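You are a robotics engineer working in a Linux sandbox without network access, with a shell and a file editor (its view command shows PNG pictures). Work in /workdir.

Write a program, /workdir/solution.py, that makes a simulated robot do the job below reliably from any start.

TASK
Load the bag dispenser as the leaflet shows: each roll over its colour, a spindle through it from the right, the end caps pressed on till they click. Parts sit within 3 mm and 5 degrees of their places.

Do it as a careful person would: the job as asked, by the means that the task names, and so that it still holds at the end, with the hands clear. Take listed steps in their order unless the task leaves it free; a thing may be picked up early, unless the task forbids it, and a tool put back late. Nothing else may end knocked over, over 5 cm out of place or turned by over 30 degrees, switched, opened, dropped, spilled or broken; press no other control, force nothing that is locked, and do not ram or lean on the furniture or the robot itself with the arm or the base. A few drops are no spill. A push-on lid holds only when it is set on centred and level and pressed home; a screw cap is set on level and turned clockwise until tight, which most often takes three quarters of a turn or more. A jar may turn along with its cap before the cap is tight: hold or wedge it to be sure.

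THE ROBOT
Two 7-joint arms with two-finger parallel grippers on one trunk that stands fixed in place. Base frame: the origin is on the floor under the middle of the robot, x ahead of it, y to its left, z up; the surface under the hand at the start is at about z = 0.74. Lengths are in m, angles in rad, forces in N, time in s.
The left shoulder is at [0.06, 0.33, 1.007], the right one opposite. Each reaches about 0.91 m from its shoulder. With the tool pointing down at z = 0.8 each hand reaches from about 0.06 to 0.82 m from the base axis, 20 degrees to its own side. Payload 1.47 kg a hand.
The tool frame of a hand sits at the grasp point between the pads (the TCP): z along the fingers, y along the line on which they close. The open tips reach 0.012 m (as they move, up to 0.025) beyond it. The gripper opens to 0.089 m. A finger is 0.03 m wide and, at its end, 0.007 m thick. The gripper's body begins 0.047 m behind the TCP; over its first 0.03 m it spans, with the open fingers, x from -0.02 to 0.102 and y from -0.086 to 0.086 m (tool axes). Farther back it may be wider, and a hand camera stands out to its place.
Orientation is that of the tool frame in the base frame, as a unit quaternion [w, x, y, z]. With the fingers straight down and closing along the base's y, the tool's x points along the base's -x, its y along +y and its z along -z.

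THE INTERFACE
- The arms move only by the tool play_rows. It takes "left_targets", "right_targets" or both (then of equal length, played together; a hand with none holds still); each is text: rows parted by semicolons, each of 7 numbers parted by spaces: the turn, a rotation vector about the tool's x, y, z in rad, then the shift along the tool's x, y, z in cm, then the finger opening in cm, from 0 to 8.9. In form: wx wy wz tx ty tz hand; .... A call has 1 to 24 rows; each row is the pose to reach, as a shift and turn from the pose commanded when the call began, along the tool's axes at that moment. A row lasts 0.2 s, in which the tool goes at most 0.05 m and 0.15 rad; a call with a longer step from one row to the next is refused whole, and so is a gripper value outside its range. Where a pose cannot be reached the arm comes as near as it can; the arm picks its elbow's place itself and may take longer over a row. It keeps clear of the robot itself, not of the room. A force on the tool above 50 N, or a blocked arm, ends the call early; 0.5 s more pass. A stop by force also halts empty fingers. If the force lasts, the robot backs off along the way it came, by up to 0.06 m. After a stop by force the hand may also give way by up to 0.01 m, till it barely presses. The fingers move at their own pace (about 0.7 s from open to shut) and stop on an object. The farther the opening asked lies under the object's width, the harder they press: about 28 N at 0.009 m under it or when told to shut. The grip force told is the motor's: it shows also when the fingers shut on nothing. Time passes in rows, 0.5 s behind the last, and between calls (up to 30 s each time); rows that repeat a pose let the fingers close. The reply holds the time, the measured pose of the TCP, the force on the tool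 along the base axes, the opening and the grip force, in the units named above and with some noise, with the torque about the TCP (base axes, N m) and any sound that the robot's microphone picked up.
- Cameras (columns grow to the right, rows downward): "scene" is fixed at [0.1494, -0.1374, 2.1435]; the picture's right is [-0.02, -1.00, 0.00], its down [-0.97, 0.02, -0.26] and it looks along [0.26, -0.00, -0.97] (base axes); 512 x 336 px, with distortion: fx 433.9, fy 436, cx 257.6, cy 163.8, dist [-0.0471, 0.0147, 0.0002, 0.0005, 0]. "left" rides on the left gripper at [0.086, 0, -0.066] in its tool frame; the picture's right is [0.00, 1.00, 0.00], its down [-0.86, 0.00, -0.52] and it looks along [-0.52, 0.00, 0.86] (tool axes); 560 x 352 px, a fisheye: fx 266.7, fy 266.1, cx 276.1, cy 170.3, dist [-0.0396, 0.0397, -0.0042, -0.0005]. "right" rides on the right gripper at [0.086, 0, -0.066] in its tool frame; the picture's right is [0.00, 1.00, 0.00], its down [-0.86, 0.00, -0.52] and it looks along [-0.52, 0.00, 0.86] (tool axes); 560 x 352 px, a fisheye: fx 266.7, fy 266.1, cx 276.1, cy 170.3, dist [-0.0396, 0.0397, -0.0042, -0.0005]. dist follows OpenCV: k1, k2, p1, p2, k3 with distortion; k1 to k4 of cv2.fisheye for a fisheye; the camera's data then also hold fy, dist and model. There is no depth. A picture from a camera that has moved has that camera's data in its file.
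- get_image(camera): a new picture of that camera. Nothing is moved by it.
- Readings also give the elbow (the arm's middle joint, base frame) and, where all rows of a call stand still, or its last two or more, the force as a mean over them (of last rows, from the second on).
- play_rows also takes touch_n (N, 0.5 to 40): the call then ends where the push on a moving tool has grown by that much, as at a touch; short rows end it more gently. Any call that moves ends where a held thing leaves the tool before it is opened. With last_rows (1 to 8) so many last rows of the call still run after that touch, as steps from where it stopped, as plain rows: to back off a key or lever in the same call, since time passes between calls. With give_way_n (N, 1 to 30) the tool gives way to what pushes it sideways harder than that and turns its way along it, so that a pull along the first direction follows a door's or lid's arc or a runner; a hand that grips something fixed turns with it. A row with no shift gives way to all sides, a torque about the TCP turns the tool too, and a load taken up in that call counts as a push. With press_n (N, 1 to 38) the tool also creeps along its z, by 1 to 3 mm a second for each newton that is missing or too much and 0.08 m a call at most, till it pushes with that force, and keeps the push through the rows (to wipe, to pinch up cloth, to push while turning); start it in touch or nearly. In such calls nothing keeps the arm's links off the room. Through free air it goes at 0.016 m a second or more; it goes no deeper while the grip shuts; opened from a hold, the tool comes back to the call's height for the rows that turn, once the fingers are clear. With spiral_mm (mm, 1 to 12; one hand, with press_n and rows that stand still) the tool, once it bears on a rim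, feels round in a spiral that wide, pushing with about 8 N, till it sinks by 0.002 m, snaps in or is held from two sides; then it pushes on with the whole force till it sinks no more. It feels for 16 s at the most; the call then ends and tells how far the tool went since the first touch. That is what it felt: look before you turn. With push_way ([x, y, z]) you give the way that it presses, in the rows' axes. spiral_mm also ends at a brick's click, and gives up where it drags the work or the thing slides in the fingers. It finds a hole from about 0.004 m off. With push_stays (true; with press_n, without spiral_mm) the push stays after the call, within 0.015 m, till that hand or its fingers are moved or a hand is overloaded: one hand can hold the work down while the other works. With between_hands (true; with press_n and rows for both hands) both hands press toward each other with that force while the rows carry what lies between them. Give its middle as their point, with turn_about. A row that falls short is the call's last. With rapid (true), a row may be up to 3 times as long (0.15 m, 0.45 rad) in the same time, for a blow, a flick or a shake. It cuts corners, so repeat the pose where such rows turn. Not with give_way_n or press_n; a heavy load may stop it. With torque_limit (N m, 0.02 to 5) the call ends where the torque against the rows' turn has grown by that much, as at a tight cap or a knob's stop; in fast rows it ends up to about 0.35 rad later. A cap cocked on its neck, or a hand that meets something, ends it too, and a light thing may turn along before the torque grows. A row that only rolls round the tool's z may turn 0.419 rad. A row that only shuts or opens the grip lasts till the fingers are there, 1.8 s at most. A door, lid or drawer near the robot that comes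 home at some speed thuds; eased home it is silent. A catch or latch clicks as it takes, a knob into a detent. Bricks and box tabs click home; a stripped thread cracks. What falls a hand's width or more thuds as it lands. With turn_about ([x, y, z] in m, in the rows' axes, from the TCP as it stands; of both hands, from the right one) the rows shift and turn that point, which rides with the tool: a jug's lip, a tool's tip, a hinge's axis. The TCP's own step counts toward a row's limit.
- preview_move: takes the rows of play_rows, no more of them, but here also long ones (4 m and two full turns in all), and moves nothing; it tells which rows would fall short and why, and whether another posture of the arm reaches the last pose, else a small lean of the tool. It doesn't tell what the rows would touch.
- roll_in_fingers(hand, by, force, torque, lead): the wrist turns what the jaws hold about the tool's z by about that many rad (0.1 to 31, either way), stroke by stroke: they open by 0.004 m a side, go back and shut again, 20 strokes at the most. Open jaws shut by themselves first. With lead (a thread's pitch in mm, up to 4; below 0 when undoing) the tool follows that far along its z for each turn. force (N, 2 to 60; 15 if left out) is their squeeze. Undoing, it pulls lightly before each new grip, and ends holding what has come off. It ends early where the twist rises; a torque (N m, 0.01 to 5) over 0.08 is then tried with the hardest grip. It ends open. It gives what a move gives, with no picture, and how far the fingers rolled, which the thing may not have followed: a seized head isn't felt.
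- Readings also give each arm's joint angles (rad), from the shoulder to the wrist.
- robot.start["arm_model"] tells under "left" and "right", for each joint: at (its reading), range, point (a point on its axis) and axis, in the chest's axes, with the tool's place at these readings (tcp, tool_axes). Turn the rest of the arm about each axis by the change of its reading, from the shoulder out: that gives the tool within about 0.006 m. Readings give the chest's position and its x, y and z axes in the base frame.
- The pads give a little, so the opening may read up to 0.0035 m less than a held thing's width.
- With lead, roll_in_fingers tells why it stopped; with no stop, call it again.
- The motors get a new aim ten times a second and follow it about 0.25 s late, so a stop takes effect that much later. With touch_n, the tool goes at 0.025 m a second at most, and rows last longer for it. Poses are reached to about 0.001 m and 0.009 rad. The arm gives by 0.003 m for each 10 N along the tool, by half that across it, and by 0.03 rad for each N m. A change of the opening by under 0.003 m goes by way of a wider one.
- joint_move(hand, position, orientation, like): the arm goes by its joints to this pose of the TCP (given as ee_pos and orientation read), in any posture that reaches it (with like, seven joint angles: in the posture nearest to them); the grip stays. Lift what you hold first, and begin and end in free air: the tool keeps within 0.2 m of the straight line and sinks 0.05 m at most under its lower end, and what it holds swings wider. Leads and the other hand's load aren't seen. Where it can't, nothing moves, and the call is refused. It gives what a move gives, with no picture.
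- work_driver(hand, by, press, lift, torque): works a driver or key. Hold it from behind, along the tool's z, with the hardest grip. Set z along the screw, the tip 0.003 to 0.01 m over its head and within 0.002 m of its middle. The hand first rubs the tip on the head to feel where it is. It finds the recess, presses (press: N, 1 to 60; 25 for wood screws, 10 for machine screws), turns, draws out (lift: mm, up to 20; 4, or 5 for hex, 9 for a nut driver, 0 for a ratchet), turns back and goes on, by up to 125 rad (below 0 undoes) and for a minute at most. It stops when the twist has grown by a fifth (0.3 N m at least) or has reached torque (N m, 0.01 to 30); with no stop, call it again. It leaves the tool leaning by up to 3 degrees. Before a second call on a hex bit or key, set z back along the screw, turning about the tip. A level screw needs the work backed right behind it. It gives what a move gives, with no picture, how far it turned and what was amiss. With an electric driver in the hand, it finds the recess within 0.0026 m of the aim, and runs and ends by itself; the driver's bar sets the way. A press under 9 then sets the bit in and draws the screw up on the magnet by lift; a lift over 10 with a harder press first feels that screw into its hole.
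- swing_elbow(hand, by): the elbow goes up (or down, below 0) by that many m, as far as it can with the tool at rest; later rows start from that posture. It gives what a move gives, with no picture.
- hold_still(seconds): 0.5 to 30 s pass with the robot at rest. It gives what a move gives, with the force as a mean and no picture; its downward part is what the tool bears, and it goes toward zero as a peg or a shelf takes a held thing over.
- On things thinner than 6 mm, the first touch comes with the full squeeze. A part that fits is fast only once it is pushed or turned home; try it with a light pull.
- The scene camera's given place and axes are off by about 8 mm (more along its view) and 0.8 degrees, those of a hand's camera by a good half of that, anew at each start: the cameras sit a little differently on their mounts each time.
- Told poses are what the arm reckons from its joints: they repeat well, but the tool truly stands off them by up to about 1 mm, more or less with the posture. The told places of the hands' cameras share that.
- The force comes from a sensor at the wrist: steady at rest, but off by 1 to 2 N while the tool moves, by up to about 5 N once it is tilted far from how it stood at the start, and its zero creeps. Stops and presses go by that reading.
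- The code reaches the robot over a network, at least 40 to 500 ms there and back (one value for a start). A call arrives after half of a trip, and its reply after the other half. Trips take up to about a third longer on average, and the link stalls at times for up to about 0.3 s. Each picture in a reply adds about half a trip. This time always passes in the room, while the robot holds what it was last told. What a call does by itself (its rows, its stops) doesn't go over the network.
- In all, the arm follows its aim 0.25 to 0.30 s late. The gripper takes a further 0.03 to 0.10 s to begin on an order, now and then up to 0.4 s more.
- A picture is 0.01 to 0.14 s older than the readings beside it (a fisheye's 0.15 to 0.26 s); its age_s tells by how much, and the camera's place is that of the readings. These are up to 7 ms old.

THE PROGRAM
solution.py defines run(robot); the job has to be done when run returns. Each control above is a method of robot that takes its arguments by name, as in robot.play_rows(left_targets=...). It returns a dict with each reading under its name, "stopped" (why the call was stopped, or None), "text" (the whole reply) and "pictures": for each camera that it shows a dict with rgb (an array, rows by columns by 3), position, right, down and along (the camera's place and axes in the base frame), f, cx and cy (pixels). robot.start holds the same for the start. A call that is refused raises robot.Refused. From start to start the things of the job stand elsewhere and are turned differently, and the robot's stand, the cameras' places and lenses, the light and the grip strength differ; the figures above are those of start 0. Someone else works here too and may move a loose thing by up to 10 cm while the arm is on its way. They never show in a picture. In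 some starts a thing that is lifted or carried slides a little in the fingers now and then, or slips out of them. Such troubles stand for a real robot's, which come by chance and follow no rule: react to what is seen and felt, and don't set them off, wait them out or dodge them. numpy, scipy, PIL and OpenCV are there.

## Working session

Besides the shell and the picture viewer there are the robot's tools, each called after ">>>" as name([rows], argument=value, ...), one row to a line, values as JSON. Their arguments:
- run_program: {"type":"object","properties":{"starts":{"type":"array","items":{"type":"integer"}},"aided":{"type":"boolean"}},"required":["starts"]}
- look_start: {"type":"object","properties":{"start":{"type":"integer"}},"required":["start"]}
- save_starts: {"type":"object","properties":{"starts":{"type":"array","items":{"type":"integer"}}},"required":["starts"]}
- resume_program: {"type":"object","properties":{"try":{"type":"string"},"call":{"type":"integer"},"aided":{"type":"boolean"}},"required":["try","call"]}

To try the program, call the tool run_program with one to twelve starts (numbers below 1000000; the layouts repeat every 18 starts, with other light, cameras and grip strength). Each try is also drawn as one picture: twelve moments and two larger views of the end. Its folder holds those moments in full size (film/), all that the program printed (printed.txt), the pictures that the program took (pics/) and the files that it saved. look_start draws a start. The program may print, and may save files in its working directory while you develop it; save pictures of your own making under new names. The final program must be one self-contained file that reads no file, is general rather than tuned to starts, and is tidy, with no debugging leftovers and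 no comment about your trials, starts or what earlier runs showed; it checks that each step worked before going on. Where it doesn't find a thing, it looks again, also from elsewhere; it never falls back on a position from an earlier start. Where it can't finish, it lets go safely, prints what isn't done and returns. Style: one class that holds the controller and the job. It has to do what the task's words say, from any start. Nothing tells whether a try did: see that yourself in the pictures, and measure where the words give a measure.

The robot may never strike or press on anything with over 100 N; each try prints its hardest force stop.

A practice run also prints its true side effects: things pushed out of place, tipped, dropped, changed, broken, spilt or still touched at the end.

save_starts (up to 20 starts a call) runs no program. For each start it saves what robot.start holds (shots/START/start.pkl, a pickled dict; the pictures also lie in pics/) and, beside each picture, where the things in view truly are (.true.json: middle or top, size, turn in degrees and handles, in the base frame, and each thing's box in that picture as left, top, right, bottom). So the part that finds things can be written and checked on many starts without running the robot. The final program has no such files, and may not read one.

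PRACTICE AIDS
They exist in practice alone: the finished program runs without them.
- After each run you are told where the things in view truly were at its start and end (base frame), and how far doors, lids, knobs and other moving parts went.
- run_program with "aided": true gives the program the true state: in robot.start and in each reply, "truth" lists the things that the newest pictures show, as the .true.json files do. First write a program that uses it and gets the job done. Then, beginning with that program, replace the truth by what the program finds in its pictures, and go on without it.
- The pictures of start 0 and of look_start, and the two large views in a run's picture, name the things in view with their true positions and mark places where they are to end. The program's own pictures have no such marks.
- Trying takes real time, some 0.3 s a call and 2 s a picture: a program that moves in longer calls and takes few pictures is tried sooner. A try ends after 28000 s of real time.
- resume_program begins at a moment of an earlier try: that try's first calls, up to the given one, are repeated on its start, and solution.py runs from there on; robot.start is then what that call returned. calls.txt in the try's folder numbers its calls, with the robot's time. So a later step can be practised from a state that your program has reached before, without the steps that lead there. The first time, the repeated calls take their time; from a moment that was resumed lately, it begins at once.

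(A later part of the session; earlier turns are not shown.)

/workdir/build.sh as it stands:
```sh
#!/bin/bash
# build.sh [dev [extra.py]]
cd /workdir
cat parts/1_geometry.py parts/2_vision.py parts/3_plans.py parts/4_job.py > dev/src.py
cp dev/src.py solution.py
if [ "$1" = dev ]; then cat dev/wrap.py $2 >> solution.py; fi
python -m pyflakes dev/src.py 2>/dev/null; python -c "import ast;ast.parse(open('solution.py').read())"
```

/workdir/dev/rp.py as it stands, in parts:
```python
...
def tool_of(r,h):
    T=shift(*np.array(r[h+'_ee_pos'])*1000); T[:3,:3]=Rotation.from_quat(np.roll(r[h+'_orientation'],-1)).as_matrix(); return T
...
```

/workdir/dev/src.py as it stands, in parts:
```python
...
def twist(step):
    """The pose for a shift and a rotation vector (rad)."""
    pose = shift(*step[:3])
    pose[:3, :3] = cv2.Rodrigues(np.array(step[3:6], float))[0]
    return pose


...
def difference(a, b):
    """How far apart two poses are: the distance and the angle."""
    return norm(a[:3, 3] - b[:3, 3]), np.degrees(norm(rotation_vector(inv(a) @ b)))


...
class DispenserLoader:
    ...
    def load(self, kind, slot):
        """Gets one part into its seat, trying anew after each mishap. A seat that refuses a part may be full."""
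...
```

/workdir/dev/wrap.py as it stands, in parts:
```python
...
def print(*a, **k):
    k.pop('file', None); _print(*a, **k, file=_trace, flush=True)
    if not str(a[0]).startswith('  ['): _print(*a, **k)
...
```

```bash
cd /workdir/dev && cat > t67.py <<'E'
from rp import *
import os
for d in sorted(glob.glob('/workdir/runs/0*')):
    if not os.path.exists(d+'/log.pkl') or d.split('/')[-1]<'010': continue
    txt=open(d+'/printed.txt').read()
    if 'slipped' not in txt or d.split('/')[-1][:3] in('024','025'): continue
    L=pickle.load(open(d+'/log.pkl','rb')); moves=[(i,k,r) for i,(n,k,r) in enumerate(L) if n=='play_rows' and not isinstance(r,str)]
    for (i0,k0,r0),(i,k,r),(j,k2,r2) in zip(moves,moves[1:],moves[2:]):
        if r['stopped'] and 'changed by' not in r['stopped'] and 'above' not in r['stopped']:
            h='left' if 'left_targets' in k else 'right'
            if h+'_targets' not in k2: continue
            row=np.array(k2[h+'_targets'].split(';')[-1].split(),float); step=twist(np.r_[row[3:6]*10,row[:3]])
            base=tool_of(r2,h)@inv(step); T=tool_of(r,h)
            print(d.split('/')[-1],i,r['stopped'][:90],'| w %.0f'%(r[h+'_width']*1000),'rows',k[h+'_targets'].count(';')+1,'dt %.1f'%(r['time_s']-r0['time_s']),'cmd-tool',base[:3,3]-T[:3,3],'%.1f deg'%difference(base,T)[1],r2['stopped'])
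E
python t67.py | cut -c1-260 | tail -30
```

```text
013_start27 76 stopped in row 4 (left hand): the held thing left the tool; the commanded pose is now the  | w 0 rows 4 dt 2.4 cmd-tool [0.12 0.64 0.01] 0.2 deg None
013_start29 103 stopped in row 8 (left hand): the held thing left the tool; the commanded pose is now the  | w 0 rows 24 dt 2.4 cmd-tool [ 0.66  2.16 -0.14] 0.4 deg None
017_start56 120 stopped in row 13 (left hand): the held thing left the tool; the commanded pose is now the | w 0 rows 24 dt 3.4 cmd-tool [ 1.12  2.17 -0.37] 0.5 deg None
020_start67 107 stopped in row 6 (left hand): the held thing left the tool; the commanded pose is now the  | w 0 rows 6 dt 2.4 cmd-tool [ 1.57  4.17 -0.47] 0.2 deg None
020_start71 40 stopped in row 9 (left hand): the held thing left the tool; the commanded pose is now the  | w 0 rows 24 dt 2.8 cmd-tool [-1.01  0.3   0.87] 0.2 deg None
026_start84 107 stopped in row 8 (left hand): the held thing left the tool; the commanded pose is now the  | w 0 rows 15 dt 2.4 cmd-tool [-0.6  -2.51  2.52] 0.1 deg None
```

```bash
cd /workdir && ./build.sh && cmp solution.py dev/solution_032.py && echo same
```

```text
same
```

>>> run_program(starts=[216,217,218,219,220,221,5007,5008,5009,5010,5011,5012])

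```text
start 216: the program ran to its end; ended at 625 s after 345 calls; force stops 0; side effects: none; picture: runs/034_start216/film.png
truly, at the start (base frame, m): green bag roll middle [0.681, 0.132, 0.769], turned -15.0 degrees; spindle middle [0.395, -0.456, 0.761], turned 6.0 degrees; black bag roll middle [0.531, 0.173, 0.769], turned -15.0 degrees; spindle middle [0.455, -0.45, 0.761], turned 6.0 degrees; blue bag roll middle [0.606, 0.153, 0.769], turned -15.0 degrees; spindle middle [0.513, -0.444, 0.761], turned -174.0 degrees; end cap middle [0.483, 0.013, 0.753], turned 53.0 degrees; end cap middle [0.501, -0.081, 0.753], turned 92.0 degrees; end cap middle [0.529, 0.038, 0.753], turned 80.0 degrees; roll board middle [0.606, 0.153, 0.744], turned -105.0 degrees; spindle rest middle [0.453, -0.442, 0.752], turned -84.0 degrees; dispenser leaflet middle [0.806, -0.23, 0.873], turned -95.0 degrees; yellow cloth middle [0.372, 0.586, 0.757], its own corners [[0.291, 0.613, 0.741], [0.308, 0.533, 0.741], [0.489, 0.538, 0.741], [0.344, 0.66, 0.769]], 28% lying open
truly, at the end (base frame, m): green bag roll middle [0.482, -0.176, 0.797], turned 0.0 degrees; spindle middle [0.638, -0.18, 0.797], turned 180.0 degrees; black bag roll middle [0.56, -0.175, 0.797], turned 0.0 degrees; spindle middle [0.482, -0.18, 0.797], turned 180.0 degrees; blue bag roll middle [0.638, -0.176, 0.797], turned -180.0 degrees; spindle middle [0.561, -0.18, 0.797], turned 0.0 degrees; end cap middle [0.482, -0.086, 0.797], turned 179.0 degrees; end cap middle [0.561, -0.086, 0.797], turned 178.0 degrees; end cap middle [0.638, -0.086, 0.797], turned 180.0 degrees; yellow cloth middle [0.372, 0.586, 0.757], its own corners [[0.291, 0.613, 0.741], [0.308, 0.533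, 0.741], [0.489, 0.538, 0.741], [0.344, 0.66, 0.769]], 28% lying open; spindle rest middle [0.453, -0.442, 0.752], turned -84.0 degrees; pink cloth middle [0.542, 0.588, 0.759], its own corners [[0.475, 0.647, 0.741], [0.534, 0.601, 0.741], [0.563, 0.47, 0.741], [0.502, 0.645, 0.753]], 22% lying open; squeegee strip middle [0.525, -0.615, 0.747], turned -2.0 degrees; hair comb middle [0.525, -0.66, 0.754], turned 2.0 degrees; front castor middle [0.652, -0.609, 0.747], turned 3.0 degrees; front castor middle [0.65, -0.657, 0.747], turned -5.0 degrees
The dispenser is loaded.

start 217: the program ran to its end; ended at 593 s after 351 calls; force stops 0; side effects: none; picture: runs/034_start217/film.png
truly, at the start (base frame, m): green bag roll middle [0.563, 0.254, 0.769], turned 13.0 degrees; spindle middle [0.432, -0.356, 0.761], turned 12.0 degrees; black bag roll middle [0.411, 0.218, 0.769], turned 13.0 degrees; spindle middle [0.491, -0.343, 0.761], turned 12.0 degrees; blue bag roll middle [0.487, 0.236, 0.769], turned 13.0 degrees; spindle middle [0.548, -0.331, 0.761], turned -168.0 degrees; end cap middle [0.392, 0.008, 0.753], turned 70.0 degrees; end cap middle [0.601, 0.04, 0.753], turned 90.0 degrees; end cap middle [0.539, 0.093, 0.753], turned 111.0 degrees; roll board middle [0.487, 0.236, 0.744], turned -77.0 degrees; spindle rest middle [0.489, -0.336, 0.752], turned -78.0 degrees
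truly, at the end (base frame, m): green bag roll middle [0.482, -0.076, 0.797], turned 180.0 degrees; spindle middle [0.638, -0.08, 0.797], turned 0.0 degrees; black bag roll middle [0.56, -0.075, 0.797], turned 0.0 degrees; spindle middle [0.482, -0.08, 0.797], turned 0.0 degrees; blue bag roll middle [0.638, -0.075, 0.797], turned -180.0 degrees; spindle middle [0.56, -0.08, 0.797], turned 180.0 degrees; end cap middle [0.561, 0.014, 0.797], turned 1.0 degrees; end cap middle [0.482, 0.014, 0.797], turned 179.0 degrees; end cap middle [0.638, 0.014, 0.797], turned 179.0 degrees; hair comb middle [0.525, -0.56, 0.754], turned 2.0 degrees; squeegee strip middle [0.525, -0.515, 0.747], turned -2.0 degrees; yellow cloth middle [0.372, 0.686, 0.757], its own corners [[0.291, 0.713, 0.741], [0.308, 0.633, 0.741], [0.489, 0.638, 0.741], [0.344, 0.76, 0.769]], 28% lying open; spindle rest middle [0.487, -0.336, 0.752], turned -78.0 degrees; pink cloth middle [0.542, 0.688, 0.759], its own corners [[0.475, 0.747, 0.741], [0.534, 0.701, 0.741], [0.563, 0.57, 0.741], [0.501, 0.745, 0.753]], 22% lying open; sole plate middle [0.565, -0.676, 0.747], turned -180.0 degrees; front castor middle [0.652, -0.509, 0.747], turned 3.0 degrees
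The dispenser is loaded.

start 218: the program ran to its end; ended at 623 s after 351 calls; force stops 0; side effects: none; picture: runs/034_start218/film.png
truly, at the start (base frame, m): green bag roll middle [0.673, 0.102, 0.769], turned -8.0 degrees; spindle middle [0.394, -0.406, 0.761], turned -18.0 degrees; black bag roll middle [0.518, 0.124, 0.769], turned -8.0 degrees; spindle middle [0.451, -0.424, 0.761], turned -18.0 degrees; blue bag roll middle [0.596, 0.113, 0.769], turned -8.0 degrees; spindle middle [0.506, -0.442, 0.761], turned 162.0 degrees; end cap middle [0.405, -0.022, 0.753], turned 79.0 degrees; end cap middle [0.503, -0.045, 0.753], turned 56.0 degrees; end cap middle [0.599, -0.005, 0.753], turned 113.0 degrees; roll board middle [0.596, 0.113, 0.744], turned -98.0 degrees
truly, at the end (base frame, m): green bag roll middle [0.482, -0.176, 0.797], turned -180.0 degrees; spindle middle [0.638, -0.181, 0.797], turned 0.0 degrees; black bag roll middle [0.56, -0.175, 0.797], turned 0.0 degrees; spindle middle [0.56, -0.181, 0.797], turned 180.0 degrees; blue bag roll middle [0.637, -0.175, 0.797], turned 179.0 degrees; spindle middle [0.483, -0.181, 0.797], turned 0.0 degrees; end cap middle [0.639, -0.086, 0.797], turned 1.0 degrees; end cap middle [0.483, -0.086, 0.797], turned 1.0 degrees; end cap middle [0.56, -0.086, 0.797], turned 0.0 degrees; yellow cloth middle [0.372, 0.585, 0.757], its own corners [[0.292, 0.613, 0.741], [0.308, 0.533, 0.741], [0.49, 0.538, 0.741], [0.344, 0.66, 0.769]], 28% lying open; spindle rest middle [0.453, -0.417, 0.752], turned -108.0 degrees; pink cloth middle [0.542, 0.588, 0.759], its own corners [[0.475, 0.647, 0.741], [0.534, 0.601, 0.741], [0.563, 0.469, 0.741], [0.502, 0.645, 0.753]],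 22% lying open; squeegee strip middle [0.525, -0.615, 0.747], turned -2.0 degrees; hair comb middle [0.525, -0.66, 0.754], turned 2.0 degrees; front castor middle [0.652, -0.609, 0.747], turned 3.0 degrees; front castor middle [0.65, -0.657, 0.747], turned -5.0 degrees
The dispenser is loaded.

start 219: the program ran to its end; ended at 624 s after 357 calls; force stops 0; side effects: none; picture: runs/034_start219/film.png
truly, at the start (base frame, m): green bag roll middle [0.742, 0.145, 0.769], turned 2.0 degrees; spindle middle [0.549, -0.412, 0.761], turned -36.0 degrees; black bag roll middle [0.586, 0.138, 0.769], turned 2.0 degrees; spindle middle [0.598, -0.447, 0.761], turned -36.0 degrees; blue bag roll middle [0.664, 0.142, 0.769], turned 2.0 degrees; spindle middle [0.646, -0.482, 0.761], turned 144.0 degrees; end cap middle [0.432, -0.038, 0.753], turned 100.0 degrees; end cap middle [0.563, 0.037, 0.753], turned 54.0 degrees; end cap middle [0.692, -0.01, 0.753], turned 76.0 degrees; roll board middle [0.664, 0.142, 0.744], turned -88.0 degrees
truly, at the end (base frame, m): green bag roll middle [0.483, -0.176, 0.797], turned 0.0 degrees; spindle middle [0.639, -0.18, 0.797], turned -180.0 degrees; black bag roll middle [0.561, -0.175, 0.797], turned 180.0 degrees; spindle middle [0.482, -0.18, 0.797], turned -180.0 degrees; blue bag roll middle [0.638, -0.175, 0.797], turned 0.0 degrees; spindle middle [0.561, -0.18, 0.797], turned 0.0 degrees; end cap middle [0.482, -0.086, 0.797], turned 180.0 degrees; end cap middle [0.639, -0.086, 0.797], turned 1.0 degrees; end cap middle [0.561, -0.086, 0.797], turned 0.0 degrees; yellow cloth middle [0.372, 0.586, 0.757], its own corners [[0.291, 0.613, 0.741], [0.308, 0.533, 0.741], [0.489,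 0.538, 0.741], [0.344, 0.66, 0.769]], 28% lying open; pink cloth middle [0.542, 0.588, 0.759], its own corners [[0.475, 0.647, 0.741], [0.534, 0.601, 0.741], [0.563, 0.47, 0.741], [0.502, 0.645, 0.753]], 22% lying open; squeegee strip middle [0.525, -0.615, 0.747], turned -2.0 degrees; hair comb middle [0.525, -0.66, 0.754], turned 2.0 degrees; spindle rest middle [0.601, -0.44, 0.752], turned -126.0 degrees; front castor middle [0.652, -0.609, 0.747], turned 3.0 degrees; front castor middle [0.65, -0.657, 0.747], turned -5.0 degrees
The dispenser is loaded.

start 220: the program ran to its end; ended at 612 s after 356 calls; force stops 0; side effects: none; picture: runs/034_start220/film.png
truly, at the start (base frame, m): green bag roll middle [0.699, 0.094, 0.769], turned -23.0 degrees; spindle middle [0.429, -0.439, 0.761], turned -8.0 degrees; black bag roll middle [0.555, 0.154, 0.769], turned -23.0 degrees; spindle middle [0.489, -0.448, 0.761], turned -8.0 degrees; blue bag roll middle [0.627, 0.124, 0.769], turned -23.0 degrees; spindle middle [0.547, -0.456, 0.761], turned 172.0 degrees; end cap middle [0.56, -0.017, 0.753], turned 99.0 degrees; end cap middle [0.668, -0.06, 0.753], turned 92.0 degrees; end cap middle [0.715, -0.011, 0.753], turned 121.0 degrees; roll board middle [0.627, 0.124, 0.744], turned -113.0 degrees
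truly, at the end (base frame, m): green bag roll middle [0.532, -0.175, 0.797], turned 0.0 degrees; spindle middle [0.688, -0.181, 0.797], turned 180.0 degrees; black bag roll middle [0.611, -0.176, 0.797], turned -180.0 degrees; spindle middle [0.611, -0.181, 0.797], turned 0.0 degrees; blue bag roll middle [0.688, -0.175, 0.797], turned -180.0 degrees; spindle middle [0.533, -0.181, 0.797], turned 0.0 degrees; end cap middle [0.533, -0.086, 0.797], turned 180.0 degrees; end cap middle [0.611, -0.086, 0.797], turned 0.0 degrees; end cap middle [0.688, -0.086, 0.797], turned 180.0 degrees; yellow cloth middle [0.422, 0.585, 0.757], its own corners [[0.342, 0.613, 0.741], [0.358, 0.533, 0.741], [0.54, 0.538, 0.741], [0.394, 0.66, 0.769]], 28% lying open; spindle rest middle [0.489, -0.439, 0.752], turned -97.0 degrees; pink cloth middle [0.592, 0.588, 0.759], its own corners [[0.525, 0.647, 0.741], [0.584, 0.601, 0.741], [0.613, 0.469, 0.741], [0.552, 0.645, 0.753]], 22% lying open; squeegee strip middle [0.575, -0.615, 0.747], turned -2.0 degrees; hair comb middle [0.575, -0.66, 0.754], turned 2.0 degrees; front castor middle [0.702, -0.609, 0.747], turned 3.0 degrees; front castor middle [0.7, -0.657, 0.747], turned -5.0 degrees
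The dispenser is loaded.

start 221: the program ran to its end; ended at 628 s after 389 calls; force stops 0; side effects: none; picture: runs/034_start221/film.png
truly, at the start (base frame, m): green bag roll middle [0.626, 0.168, 0.769], turned 12.0 degrees; spindle middle [0.442, -0.39, 0.761], turned -1.0 degrees; black bag roll middle [0.473, 0.134, 0.769], turned 12.0 degrees; spindle middle [0.502, -0.391, 0.761], turned -1.0 degrees; blue bag roll middle [0.549, 0.151, 0.769], turned 12.0 degrees; spindle middle [0.561, -0.392, 0.761], turned 179.0 degrees; end cap middle [0.546, -0.037, 0.753], turned 67.0 degrees; end cap middle [0.621, -0.007, 0.753], turned 56.0 degrees; end cap middle [0.72, -0.004, 0.753], turned 75.0 degrees; roll board middle [0.549, 0.151, 0.744], turned -77.0 degrees; spindle rest middle [0.502, -0.383, 0.752], turned -91.0 degrees
truly, at the end (base frame, m): green bag roll middle [0.533, -0.176, 0.797], turned 0.0 degrees; spindle middle [0.688, -0.18, 0.797], turned 180.0 degrees; black bag roll middle [0.611, -0.175, 0.797], turned -180.0 degrees; spindle middle [0.61, -0.18, 0.797], turned 0.0 degrees; blue bag roll middle [0.688, -0.176, 0.797], turned -180.0 degrees; spindle middle [0.531, -0.18, 0.797], turned -180.0 degrees; end cap middle [0.531, -0.086, 0.797], turned 0.0 degrees; end cap middle [0.611, -0.086, 0.797], turned 1.0 degrees; end cap middle [0.688, -0.086, 0.797], turned 180.0 degrees; yellow cloth middle [0.422, 0.586, 0.757], its own corners [[0.341, 0.613, 0.741], [0.358, 0.533, 0.741], [0.539, 0.538, 0.741], [0.394, 0.66, 0.769]], 28% lying open; spindle rest middle [0.501, -0.383, 0.752], turned -91.0 degrees; pink cloth middle [0.592, 0.588, 0.759], its own corners [[0.525, 0.647, 0.741], [0.584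, 0.601, 0.741], [0.613, 0.47, 0.741], [0.552, 0.645, 0.753]], 22% lying open; squeegee strip middle [0.575, -0.615, 0.747], turned -2.0 degrees; hair comb middle [0.575, -0.66, 0.754], turned 2.0 degrees; front castor middle [0.702, -0.609, 0.747], turned 3.0 degrees; front castor middle [0.7, -0.657, 0.747], turned -5.0 degrees
The dispenser is loaded.

start 5007: the program ran to its end; ended at 642 s after 350 calls; force stops 0; side effects: none; picture: runs/034_start5007/film.png
truly, at the start (base frame, m): green bag roll middle [0.742, 0.145, 0.769], turned 2.0 degrees; spindle middle [0.549, -0.412, 0.761], turned -36.0 degrees; black bag roll middle [0.586, 0.138, 0.769], turned 2.0 degrees; spindle middle [0.598, -0.447, 0.761], turned -36.0 degrees; blue bag roll middle [0.664, 0.142, 0.769], turned 2.0 degrees; spindle middle [0.646, -0.482, 0.761], turned 144.0 degrees; end cap middle [0.432, -0.038, 0.753], turned 100.0 degrees; end cap middle [0.563, 0.037, 0.753], turned 54.0 degrees; end cap middle [0.692, -0.01, 0.753], turned 76.0 degrees; spindle rest middle [0.602, -0.441, 0.752], turned -126.0 degrees
truly, at the end (base frame, m): green bag roll middle [0.482, -0.175, 0.797], turned 0.0 degrees; spindle middle [0.561, -0.18, 0.797], turned 0.0 degrees; black bag roll middle [0.56, -0.175, 0.797], turned -180.0 degrees; spindle middle [0.483, -0.18, 0.797], turned -180.0 degrees; blue bag roll middle [0.637, -0.175, 0.797], turned 0.0 degrees; spindle middle [0.638, -0.18, 0.797], turned 180.0 degrees; end cap middle [0.483, -0.086, 0.797], turned 38.0 degrees; end cap middle [0.638, -0.086, 0.797], turned 180.0 degrees; end cap middle [0.561, -0.086, 0.797], turned 178.0 degrees; yellow cloth middle [0.372, 0.586, 0.757], its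 own corners [[0.291, 0.613, 0.741], [0.308, 0.533, 0.741], [0.489, 0.538, 0.741], [0.344, 0.66, 0.769]], 28% lying open; pink cloth middle [0.542, 0.588, 0.759], its own corners [[0.475, 0.647, 0.741], [0.534, 0.601, 0.741], [0.563, 0.47, 0.741], [0.502, 0.645, 0.753]], 22% lying open; squeegee strip middle [0.525, -0.615, 0.747], turned -2.0 degrees; hair comb middle [0.525, -0.66, 0.754], turned 2.0 degrees; spindle rest middle [0.602, -0.441, 0.752], turned -125.0 degrees; front castor middle [0.652, -0.609, 0.747], turned 3.0 degrees; front castor middle [0.65, -0.657, 0.747], turned -5.0 degrees
The dispenser is loaded.

start 5008: the program ran to its end; ended at 671 s after 363 calls; force stops 0; side effects: none; picture: runs/034_start5008/film.png
truly, at the start (base frame, m): green bag roll middle [0.699, 0.094, 0.769], turned -23.0 degrees; spindle middle [0.43, -0.439, 0.761], turned -8.0 degrees; black bag roll middle [0.555, 0.154, 0.769], turned -23.0 degrees; spindle middle [0.489, -0.447, 0.761], turned -8.0 degrees; blue bag roll middle [0.627, 0.124, 0.769], turned -23.0 degrees; spindle middle [0.547, -0.455, 0.761], turned 172.0 degrees; end cap middle [0.56, -0.017, 0.753], turned 99.0 degrees; end cap middle [0.668, -0.06, 0.753], turned 92.0 degrees; end cap middle [0.715, -0.011, 0.753], turned 121.0 degrees; spindle rest middle [0.489, -0.44, 0.752], turned -98.0 degrees; roll board middle [0.627, 0.124, 0.744], turned -113.0 degrees
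truly, at the end (base frame, m): green bag roll middle [0.532, -0.176, 0.797], turned -1.0 degrees; spindle middle [0.688, -0.18, 0.797], turned 180.0 degrees; black bag roll middle [0.612, -0.175, 0.797], turned 1.0 degrees; spindle middle [0.61, -0.18, 0.797], turned 180.0 degrees; blue bag roll middle [0.688, -0.176, 0.797], turned 180.0 degrees; spindle middle [0.533, -0.18, 0.797], turned 0.0 degrees; end cap middle [0.533, -0.086, 0.797], turned 180.0 degrees; end cap middle [0.61, -0.086, 0.797], turned 180.0 degrees; end cap middle [0.688, -0.086, 0.797], turned 180.0 degrees; yellow cloth middle [0.422, 0.586, 0.757], its own corners [[0.341, 0.613, 0.741], [0.358, 0.533, 0.741], [0.539, 0.538, 0.741], [0.394, 0.66, 0.769]], 28% lying open; spindle rest middle [0.489, -0.439, 0.752], turned -97.0 degrees; squeegee strip middle [0.575, -0.615, 0.747], turned -2.0 degrees; hair comb middle [0.575, -0.66, 0.754], turned 2.0 degrees; front castor middle [0.702, -0.609, 0.747], turned 3.0 degrees; front castor middle [0.7, -0.657, 0.747], turned -5.0 degrees; sole plate middle [0.615, -0.776, 0.747], turned -180.0 degrees
Trying again: the roll slipped out of the left hand.
The dispenser is loaded.

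start 5009: the program ran to its end; ended at 571 s after 346 calls; force stops 0; side effects: none; picture: runs/034_start5009/film.png
truly, at the start (base frame, m): green bag roll middle [0.626, 0.168, 0.769], turned 12.0 degrees; spindle middle [0.442, -0.39, 0.761], turned -1.0 degrees; black bag roll middle [0.473, 0.134, 0.769], turned 12.0 degrees; spindle middle [0.502, -0.391, 0.761], turned -1.0 degrees; blue bag roll middle [0.549, 0.151, 0.769], turned 12.0 degrees; spindle middle [0.561, -0.392, 0.761], turned 179.0 degrees; end cap middle [0.546, -0.037, 0.753], turned 67.0 degrees; end cap middle [0.621, -0.007, 0.753], turned 56.0 degrees; end cap middle [0.72, -0.004, 0.753], turned 75.0 degrees; roll board middle [0.549, 0.151, 0.744], turned -77.0 degrees; spindle rest middle [0.502, -0.383, 0.752], turned -91.0 degrees
truly, at the end (base frame, m): green bag roll middle [0.533, -0.176, 0.797], turned 1.0 degrees; spindle middle [0.688, -0.181, 0.797], turned 0.0 degrees; black bag roll middle [0.61, -0.175, 0.797], turned -180.0 degrees; spindle middle [0.611, -0.181, 0.797], turned 180.0 degrees; blue bag roll middle [0.689, -0.175, 0.797], turned -179.0 degrees; spindle middle [0.533, -0.181, 0.797], turned 0.0 degrees; end cap middle [0.533, -0.086, 0.797], turned 1.0 degrees; end cap middle [0.611, -0.086, 0.797], turned 178.0 degrees; end cap middle [0.689, -0.086, 0.797], turned 180.0 degrees; yellow cloth middle [0.422, 0.585, 0.757], its own corners [[0.342, 0.613, 0.741], [0.358, 0.533, 0.741], [0.54, 0.538, 0.741], [0.394, 0.66, 0.769]], 28% lying open; spindle rest middle [0.502, -0.383, 0.752], turned -91.0 degrees; pink cloth middle [0.592, 0.588, 0.759], its own corners [[0.525, 0.647, 0.741], [0.584, 0.601, 0.741], [0.613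, 0.469, 0.741], [0.552, 0.645, 0.753]], 22% lying open; squeegee strip middle [0.575, -0.615, 0.747], turned -2.0 degrees; hair comb middle [0.575, -0.66, 0.754], turned 2.0 degrees; front castor middle [0.702, -0.609, 0.747], turned 3.0 degrees; front castor middle [0.7, -0.657, 0.747], turned -5.0 degrees
The dispenser is loaded.

start 5010: the program ran to its end; ended at 625 s after 353 calls; force stops 0; side effects: none; picture: runs/034_start5010/film.png
truly, at the start (base frame, m): green bag roll middle [0.559, 0.155, 0.769], turned 26.0 degrees; spindle middle [0.525, -0.44, 0.761], turned -7.0 degrees; black bag roll middle [0.419, 0.086, 0.769], turned 26.0 degrees; spindle middle [0.584, -0.448, 0.761], turned -7.0 degrees; blue bag roll middle [0.489, 0.121, 0.769], turned 26.0 degrees; spindle middle [0.642, -0.455, 0.761], turned 173.0 degrees; end cap middle [0.559, -0.017, 0.753], turned 66.0 degrees; end cap middle [0.574, -0.061, 0.753], turned 120.0 degrees; end cap middle [0.67, 0.011, 0.753], turned 71.0 degrees; roll board middle [0.489, 0.121, 0.744], turned -64.0 degrees; spindle rest middle [0.584, -0.44, 0.752], turned -97.0 degrees
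truly, at the end (base frame, m): green bag roll middle [0.532, -0.176, 0.797], turned 0.0 degrees; spindle middle [0.532, -0.18, 0.797], turned 180.0 degrees; black bag roll middle [0.61, -0.175, 0.797], turned -180.0 degrees; spindle middle [0.689, -0.18, 0.797], turned 0.0 degrees; blue bag roll middle [0.688, -0.175, 0.797], turned -179.0 degrees; spindle middle [0.609, -0.18, 0.797], turned 180.0 degrees; end cap middle [0.61, -0.086, 0.797], turned 179.0 degrees; end cap middle [0.532, -0.086, 0.797], turned 1.0 degrees; end cap middle [0.688, -0.086, 0.797], turned 180.0 degrees; yellow cloth middle [0.422, 0.586, 0.757], its own corners [[0.341, 0.613, 0.741], [0.358, 0.533, 0.741], [0.539, 0.538, 0.741], [0.394, 0.66, 0.769]], 28% lying open; pink cloth middle [0.592, 0.588, 0.759], its own corners [[0.525, 0.647, 0.741], [0.584, 0.601, 0.741], [0.613, 0.47, 0.741], [0.552, 0.645, 0.753]], 22% lying open; spindle rest middle [0.584, -0.44, 0.752], turned -97.0 degrees; squeegee strip middle [0.575, -0.615, 0.747], turned -2.0 degrees; hair comb middle [0.575, -0.66, 0.754], turned 2.0 degrees; front castor middle [0.702, -0.609, 0.747], turned 3.0 degrees; front castor middle [0.7, -0.657, 0.747], turned -5.0 degrees
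The dispenser is loaded.

start 5011: the program ran to its end; ended at 590 s after 379 calls; force stops 0; side effects: none; picture: runs/034_start5011/film.png
truly, at the start (base frame, m): green bag roll middle [0.676, 0.174, 0.769], turned 1.0 degrees; spindle middle [0.499, -0.383, 0.761], turned 16.0 degrees; black bag roll middle [0.52, 0.172, 0.769], turned 1.0 degrees; spindle middle [0.557, -0.366, 0.761], turned 16.0 degrees; blue bag roll middle [0.598, 0.173, 0.769], turned 1.0 degrees; spindle middle [0.613, -0.35, 0.761], turned -164.0 degrees; end cap middle [0.459, 0.03, 0.753], turned 50.0 degrees; end cap middle [0.636, -0.022, 0.753], turned 106.0 degrees; end cap middle [0.656, 0.067, 0.753], turned 102.0 degrees; roll board middle [0.598, 0.173, 0.744], turned -89.0 degrees; spindle rest middle [0.554, -0.359, 0.752], turned -74.0 degrees; dispenser leaflet middle [0.843, -0.104, 0.873], turned -94.0 degrees
truly, at the end (base frame, m): green bag roll middle [0.483, -0.125, 0.797], turned 180.0 degrees; spindle middle [0.481, -0.13, 0.797], turned 0.0 degrees; black bag roll middle [0.56, -0.126, 0.797], turned 0.0 degrees; spindle middle [0.561, -0.13, 0.797], turned 0.0 degrees; blue bag roll middle [0.638, -0.125, 0.797], turned 180.0 degrees; spindle middle [0.637, -0.13, 0.797], turned -180.0 degrees; end cap middle [0.481, -0.036, 0.797], turned 180.0 degrees; end cap middle [0.561, -0.036, 0.797], turned 179.0 degrees; end cap middle [0.638, -0.036, 0.797], turned 1.0 degrees; yellow cloth middle [0.372, 0.636, 0.757], its own corners [[0.291, 0.663, 0.741], [0.308, 0.583, 0.741], [0.489, 0.588, 0.741], [0.344, 0.71, 0.769]], 28% lying open; squeegee strip middle [0.525, -0.565, 0.747], turned -2.0 degrees; hair comb middle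 [0.525, -0.61, 0.754], turned 2.0 degrees; spindle rest middle [0.554, -0.359, 0.752], turned -74.0 degrees; front castor middle [0.652, -0.559, 0.747], turned 3.0 degrees; front castor middle [0.65, -0.607, 0.747], turned -5.0 degrees; sole plate middle [0.565, -0.726, 0.747], turned -180.0 degrees
The dispenser is loaded.

start 5012: the program ran to its end; ended at 653 s after 362 calls; force stops 0; side effects: none; picture: runs/034_start5012/film.png
truly, at the start (base frame, m): green bag roll middle [0.611, 0.169, 0.769], turned -23.0 degrees; spindle middle [0.375, -0.407, 0.761], turned 17.0 degrees; black bag roll middle [0.468, 0.23, 0.769], turned -23.0 degrees; spindle middle [0.433, -0.389, 0.761], turned 17.0 degrees; blue bag roll middle [0.539, 0.199, 0.769], turned -23.0 degrees; spindle middle [0.489, -0.372, 0.761], turned -162.0 degrees; end cap middle [0.369, -0.083, 0.753], turned 95.0 degrees; end cap middle [0.558, 0.006, 0.753], turned 96.0 degrees; end cap middle [0.618, 0.057, 0.753], turned 53.0 degrees; roll board middle [0.539, 0.199, 0.744], turned -113.0 degrees; spindle rest middle [0.43, -0.382, 0.752], turned -73.0 degrees; dispenser leaflet middle [0.816, -0.132, 0.873], turned -99.0 degrees
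truly, at the end (base frame, m): green bag roll middle [0.482, -0.126, 0.797], turned 0.0 degrees; spindle middle [0.638, -0.131, 0.797], turned 180.0 degrees; black bag roll middle [0.56, -0.125, 0.797], turned 0.0 degrees; spindle middle [0.56, -0.131, 0.797], turned 180.0 degrees; blue bag roll middle [0.639, -0.125, 0.797], turned -180.0 degrees; spindle middle [0.482, -0.131, 0.797], turned 180.0 degrees; end cap middle [0.561, -0.036, 0.797], turned 179.0 degrees; end cap middle [0.483, -0.036, 0.797], turned 1.0 degrees; end cap middle [0.639, -0.036, 0.797], turned 9.0 degrees; yellow cloth middle [0.372, 0.635, 0.757], its own corners [[0.292, 0.663, 0.741], [0.308, 0.583, 0.741], [0.49, 0.588, 0.741], [0.344, 0.71, 0.769]], 28% lying open; spindle rest middle [0.429, -0.382, 0.752], turned -73.0 degrees; squeegee strip middle [0.525, -0.565, 0.747], turned -2.0 degrees; hair comb middle [0.525, -0.61, 0.754], turned 2.0 degrees; pink cloth middle [0.542, 0.638, 0.759], its own corners [[0.475, 0.697, 0.741], [0.534, 0.651, 0.741], [0.563, 0.519, 0.741], [0.502, 0.695, 0.753]], 22% lying open; front castor middle [0.652, -0.559, 0.747], turned 3.0 degrees; front castor middle [0.65, -0.607, 0.747], turned -5.0 degrees
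The dispenser is loaded.
```

```bash
cd /workdir && cmp solution.py dev/solution_032.py && echo same && wc -l solution.py && python3 -c "import ast;ast.parse(open('solution.py').read());print('ok')" && grep -n -i -E "open\(|truth|start [0-9]|debug|imwrite|\.save|pickle" solution.py | head -20; cat dev/capcheck.py; ls
```

```text
same
1528 solution.py
ok
import sys,json,glob,cv2,numpy as np
run=sys.argv[1]; P=np.array([float(a) for a in sys.argv[2:5]])
ims=[]
for f in sorted(glob.glob(f'/workdir/runs/{run}*/pics/*_left.png'))[-6:]:
    d=json.load(open(f[:-4]+'.json')); im=cv2.imread(f)
    R=np.array([d['right'],d['down'],d['along']]); 
    def pr(p):
        q=R@(p-np.array(d['position'])); K=np.array([[d['f'],0,d['cx']],[0,d.get('fy',d['f']),d['cy']],[0,0,1]])
        return cv2.fisheye.projectPoints(q.reshape(1,1,3),np.zeros(3),np.zeros(3),K,np.array(d['dist'][:4],float))[0].ravel()
    u=pr(P); sc=4; w=130
    M=np.array([[-sc,0,u[0]*sc+w*sc/2],[0,-sc,u[1]*sc+w*sc/2]])
    o=cv2.warpAffine(im,M,(w*sc,w*sc),flags=cv2.INTER_CUBIC); o=np.clip(o*(200/np.percentile(o,98)),0,255).astype(np.uint8)
    a,b=[tuple(np.round(M@np.r_[pr(P+[0,s,0]),1]).astype(int).tolist()) for s in(-.03,.03)]
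    cv2.line(o,a,b,(255,255,0),1); cv2.putText(o,f.split('/')[-1],(5,20),0,.6,(0,255,255),1); ims.append(o)
cv2.imwrite('/workdir/v/a.png',np.vstack([np.hstack(ims[:3]),np.hstack(ims[3:])]))
build.sh
dev
parts
pics
runs
shots
solution.py
start0
v
```

```bash
cd /workdir && python3 dev/capcheck.py 034_start5007 0.483 -0.086 0.797; ls -la v/a.png
```

```text
-rw-r--r-- 1 agent agent 1366328 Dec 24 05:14 v/a.png
```

View /workdir/v/a.png

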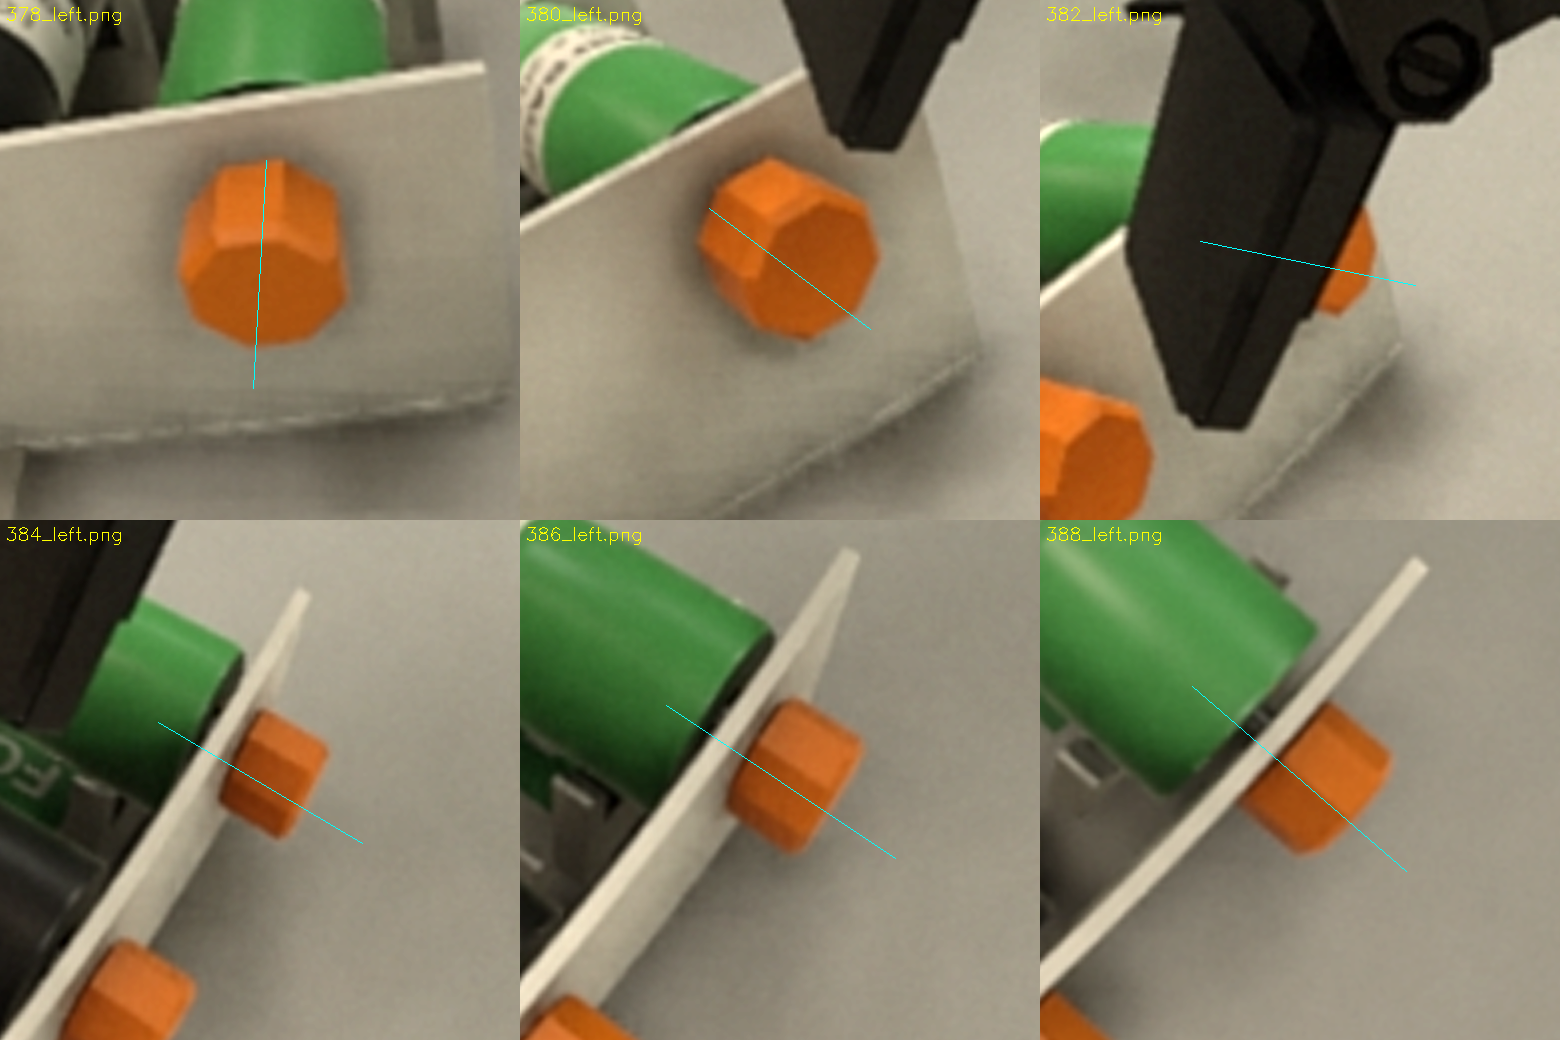

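```bash
cd /workdir && ls runs | tail -30; for s in 211 212 213; do d=$(ls -d runs/032_start$s*); echo == $d; ls $d; tail -12 $d/printed.txt; done; d=$(ls -d runs/034_start5012*); ls $d; tail -12 $d/printed.txt
```

```text
030_start61
031_start132
031_start62
031_start63
032_start204
032_start205
032_start206
032_start207
032_start208
032_start209
032_start210
032_start211
032_start212
032_start213
032_start214
032_start215
033_start207
033_start212
034_start216
034_start217
034_start218
034_start219
034_start220
034_start221
034_start5007
034_start5008
034_start5009
034_start5010
034_start5011
034_start5012
== runs/032_start211
calls.txt
film
film.png
pics
printed.txt
solution.py
The dispenser is loaded.
== runs/032_start212
calls.txt
film
film.png
pics
printed.txt
solution.py
Trying again: the roll slipped out of the left hand.
Trying again: the left hand did not get there: out of reach.
Trying again: the roll slipped out of the left hand.
Trying again: the left hand did not get there: out of reach.
Trying again: the roll slipped out of the left hand.
The dispenser is loaded.
== runs/032_start213
calls.txt
film
film.png
pics
printed.txt
solution.py
The dispenser is loaded.
calls.txt
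film
film.png
pics
printed.txt
solution.py
The dispenser is loaded.
```

View /workdir/runs/032_start211/film.png

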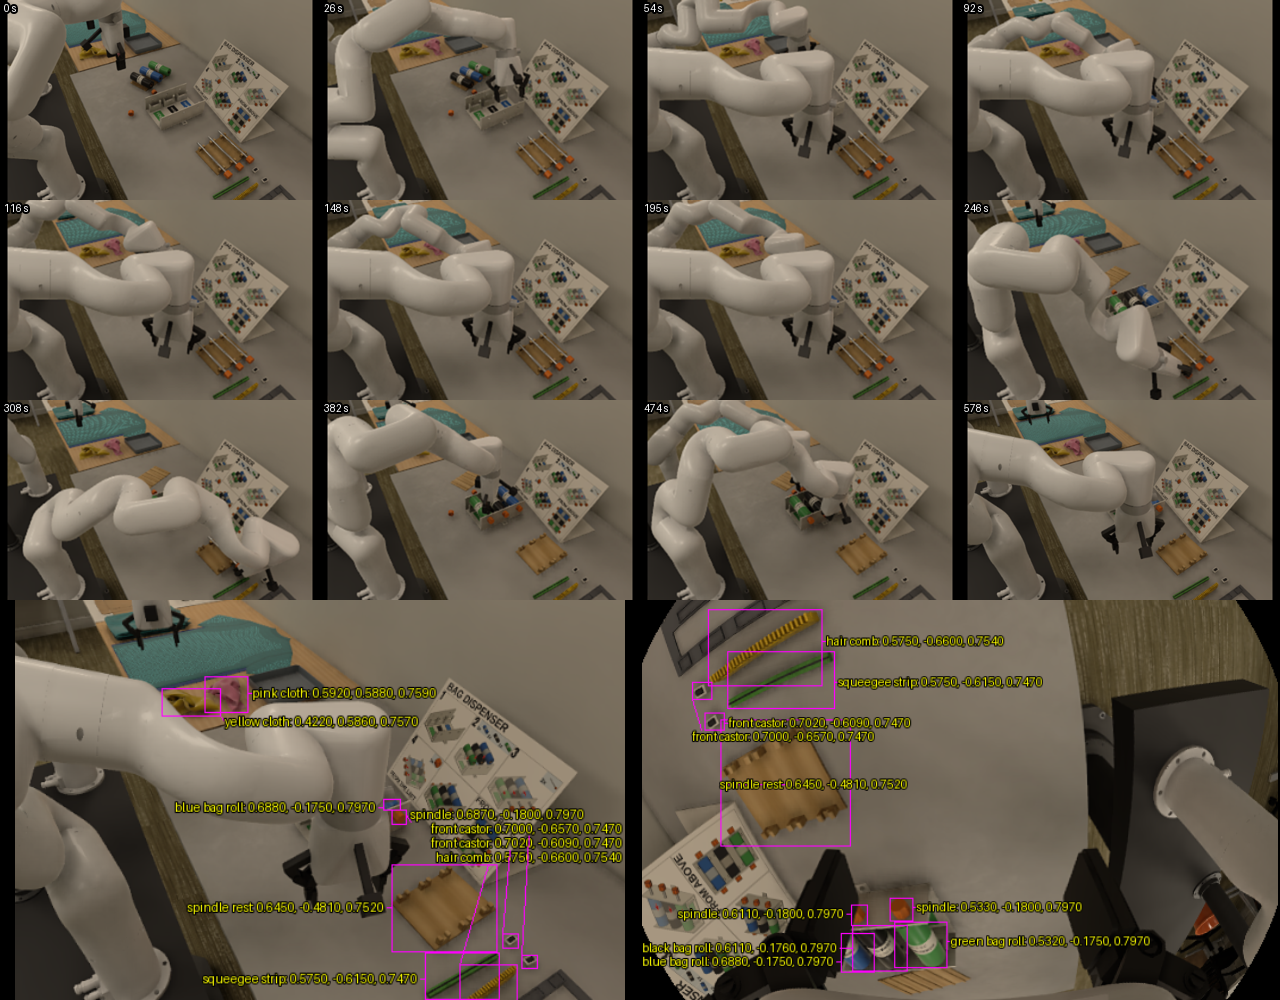

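```bash
cd /workdir && mkdir -p v && python3 - <<'E'
import glob,cv2,numpy as np
rows=[]
for r in ['032_start211','032_start212','032_start213','034_start5012']:
    fs=sorted(glob.glob(f'runs/{r}/pics/*_left.png'))[-3:]
    ims=[]
    for f in fs:
        o=cv2.imread(f); o=np.clip(o*(220/np.percentile(o,98)),0,255).astype(np.uint8)
        o=cv2.rotate(o,cv2.ROTATE_180)
        cv2.putText(o,r+' '+f.split('/')[-1],(5,20),0,.6,(0,255,255),1); ims.append(o)
    rows.append(np.hstack(ims))
cv2.imwrite('v/ends.png',np.vstack(rows))
E
```

```text
(no output)
```

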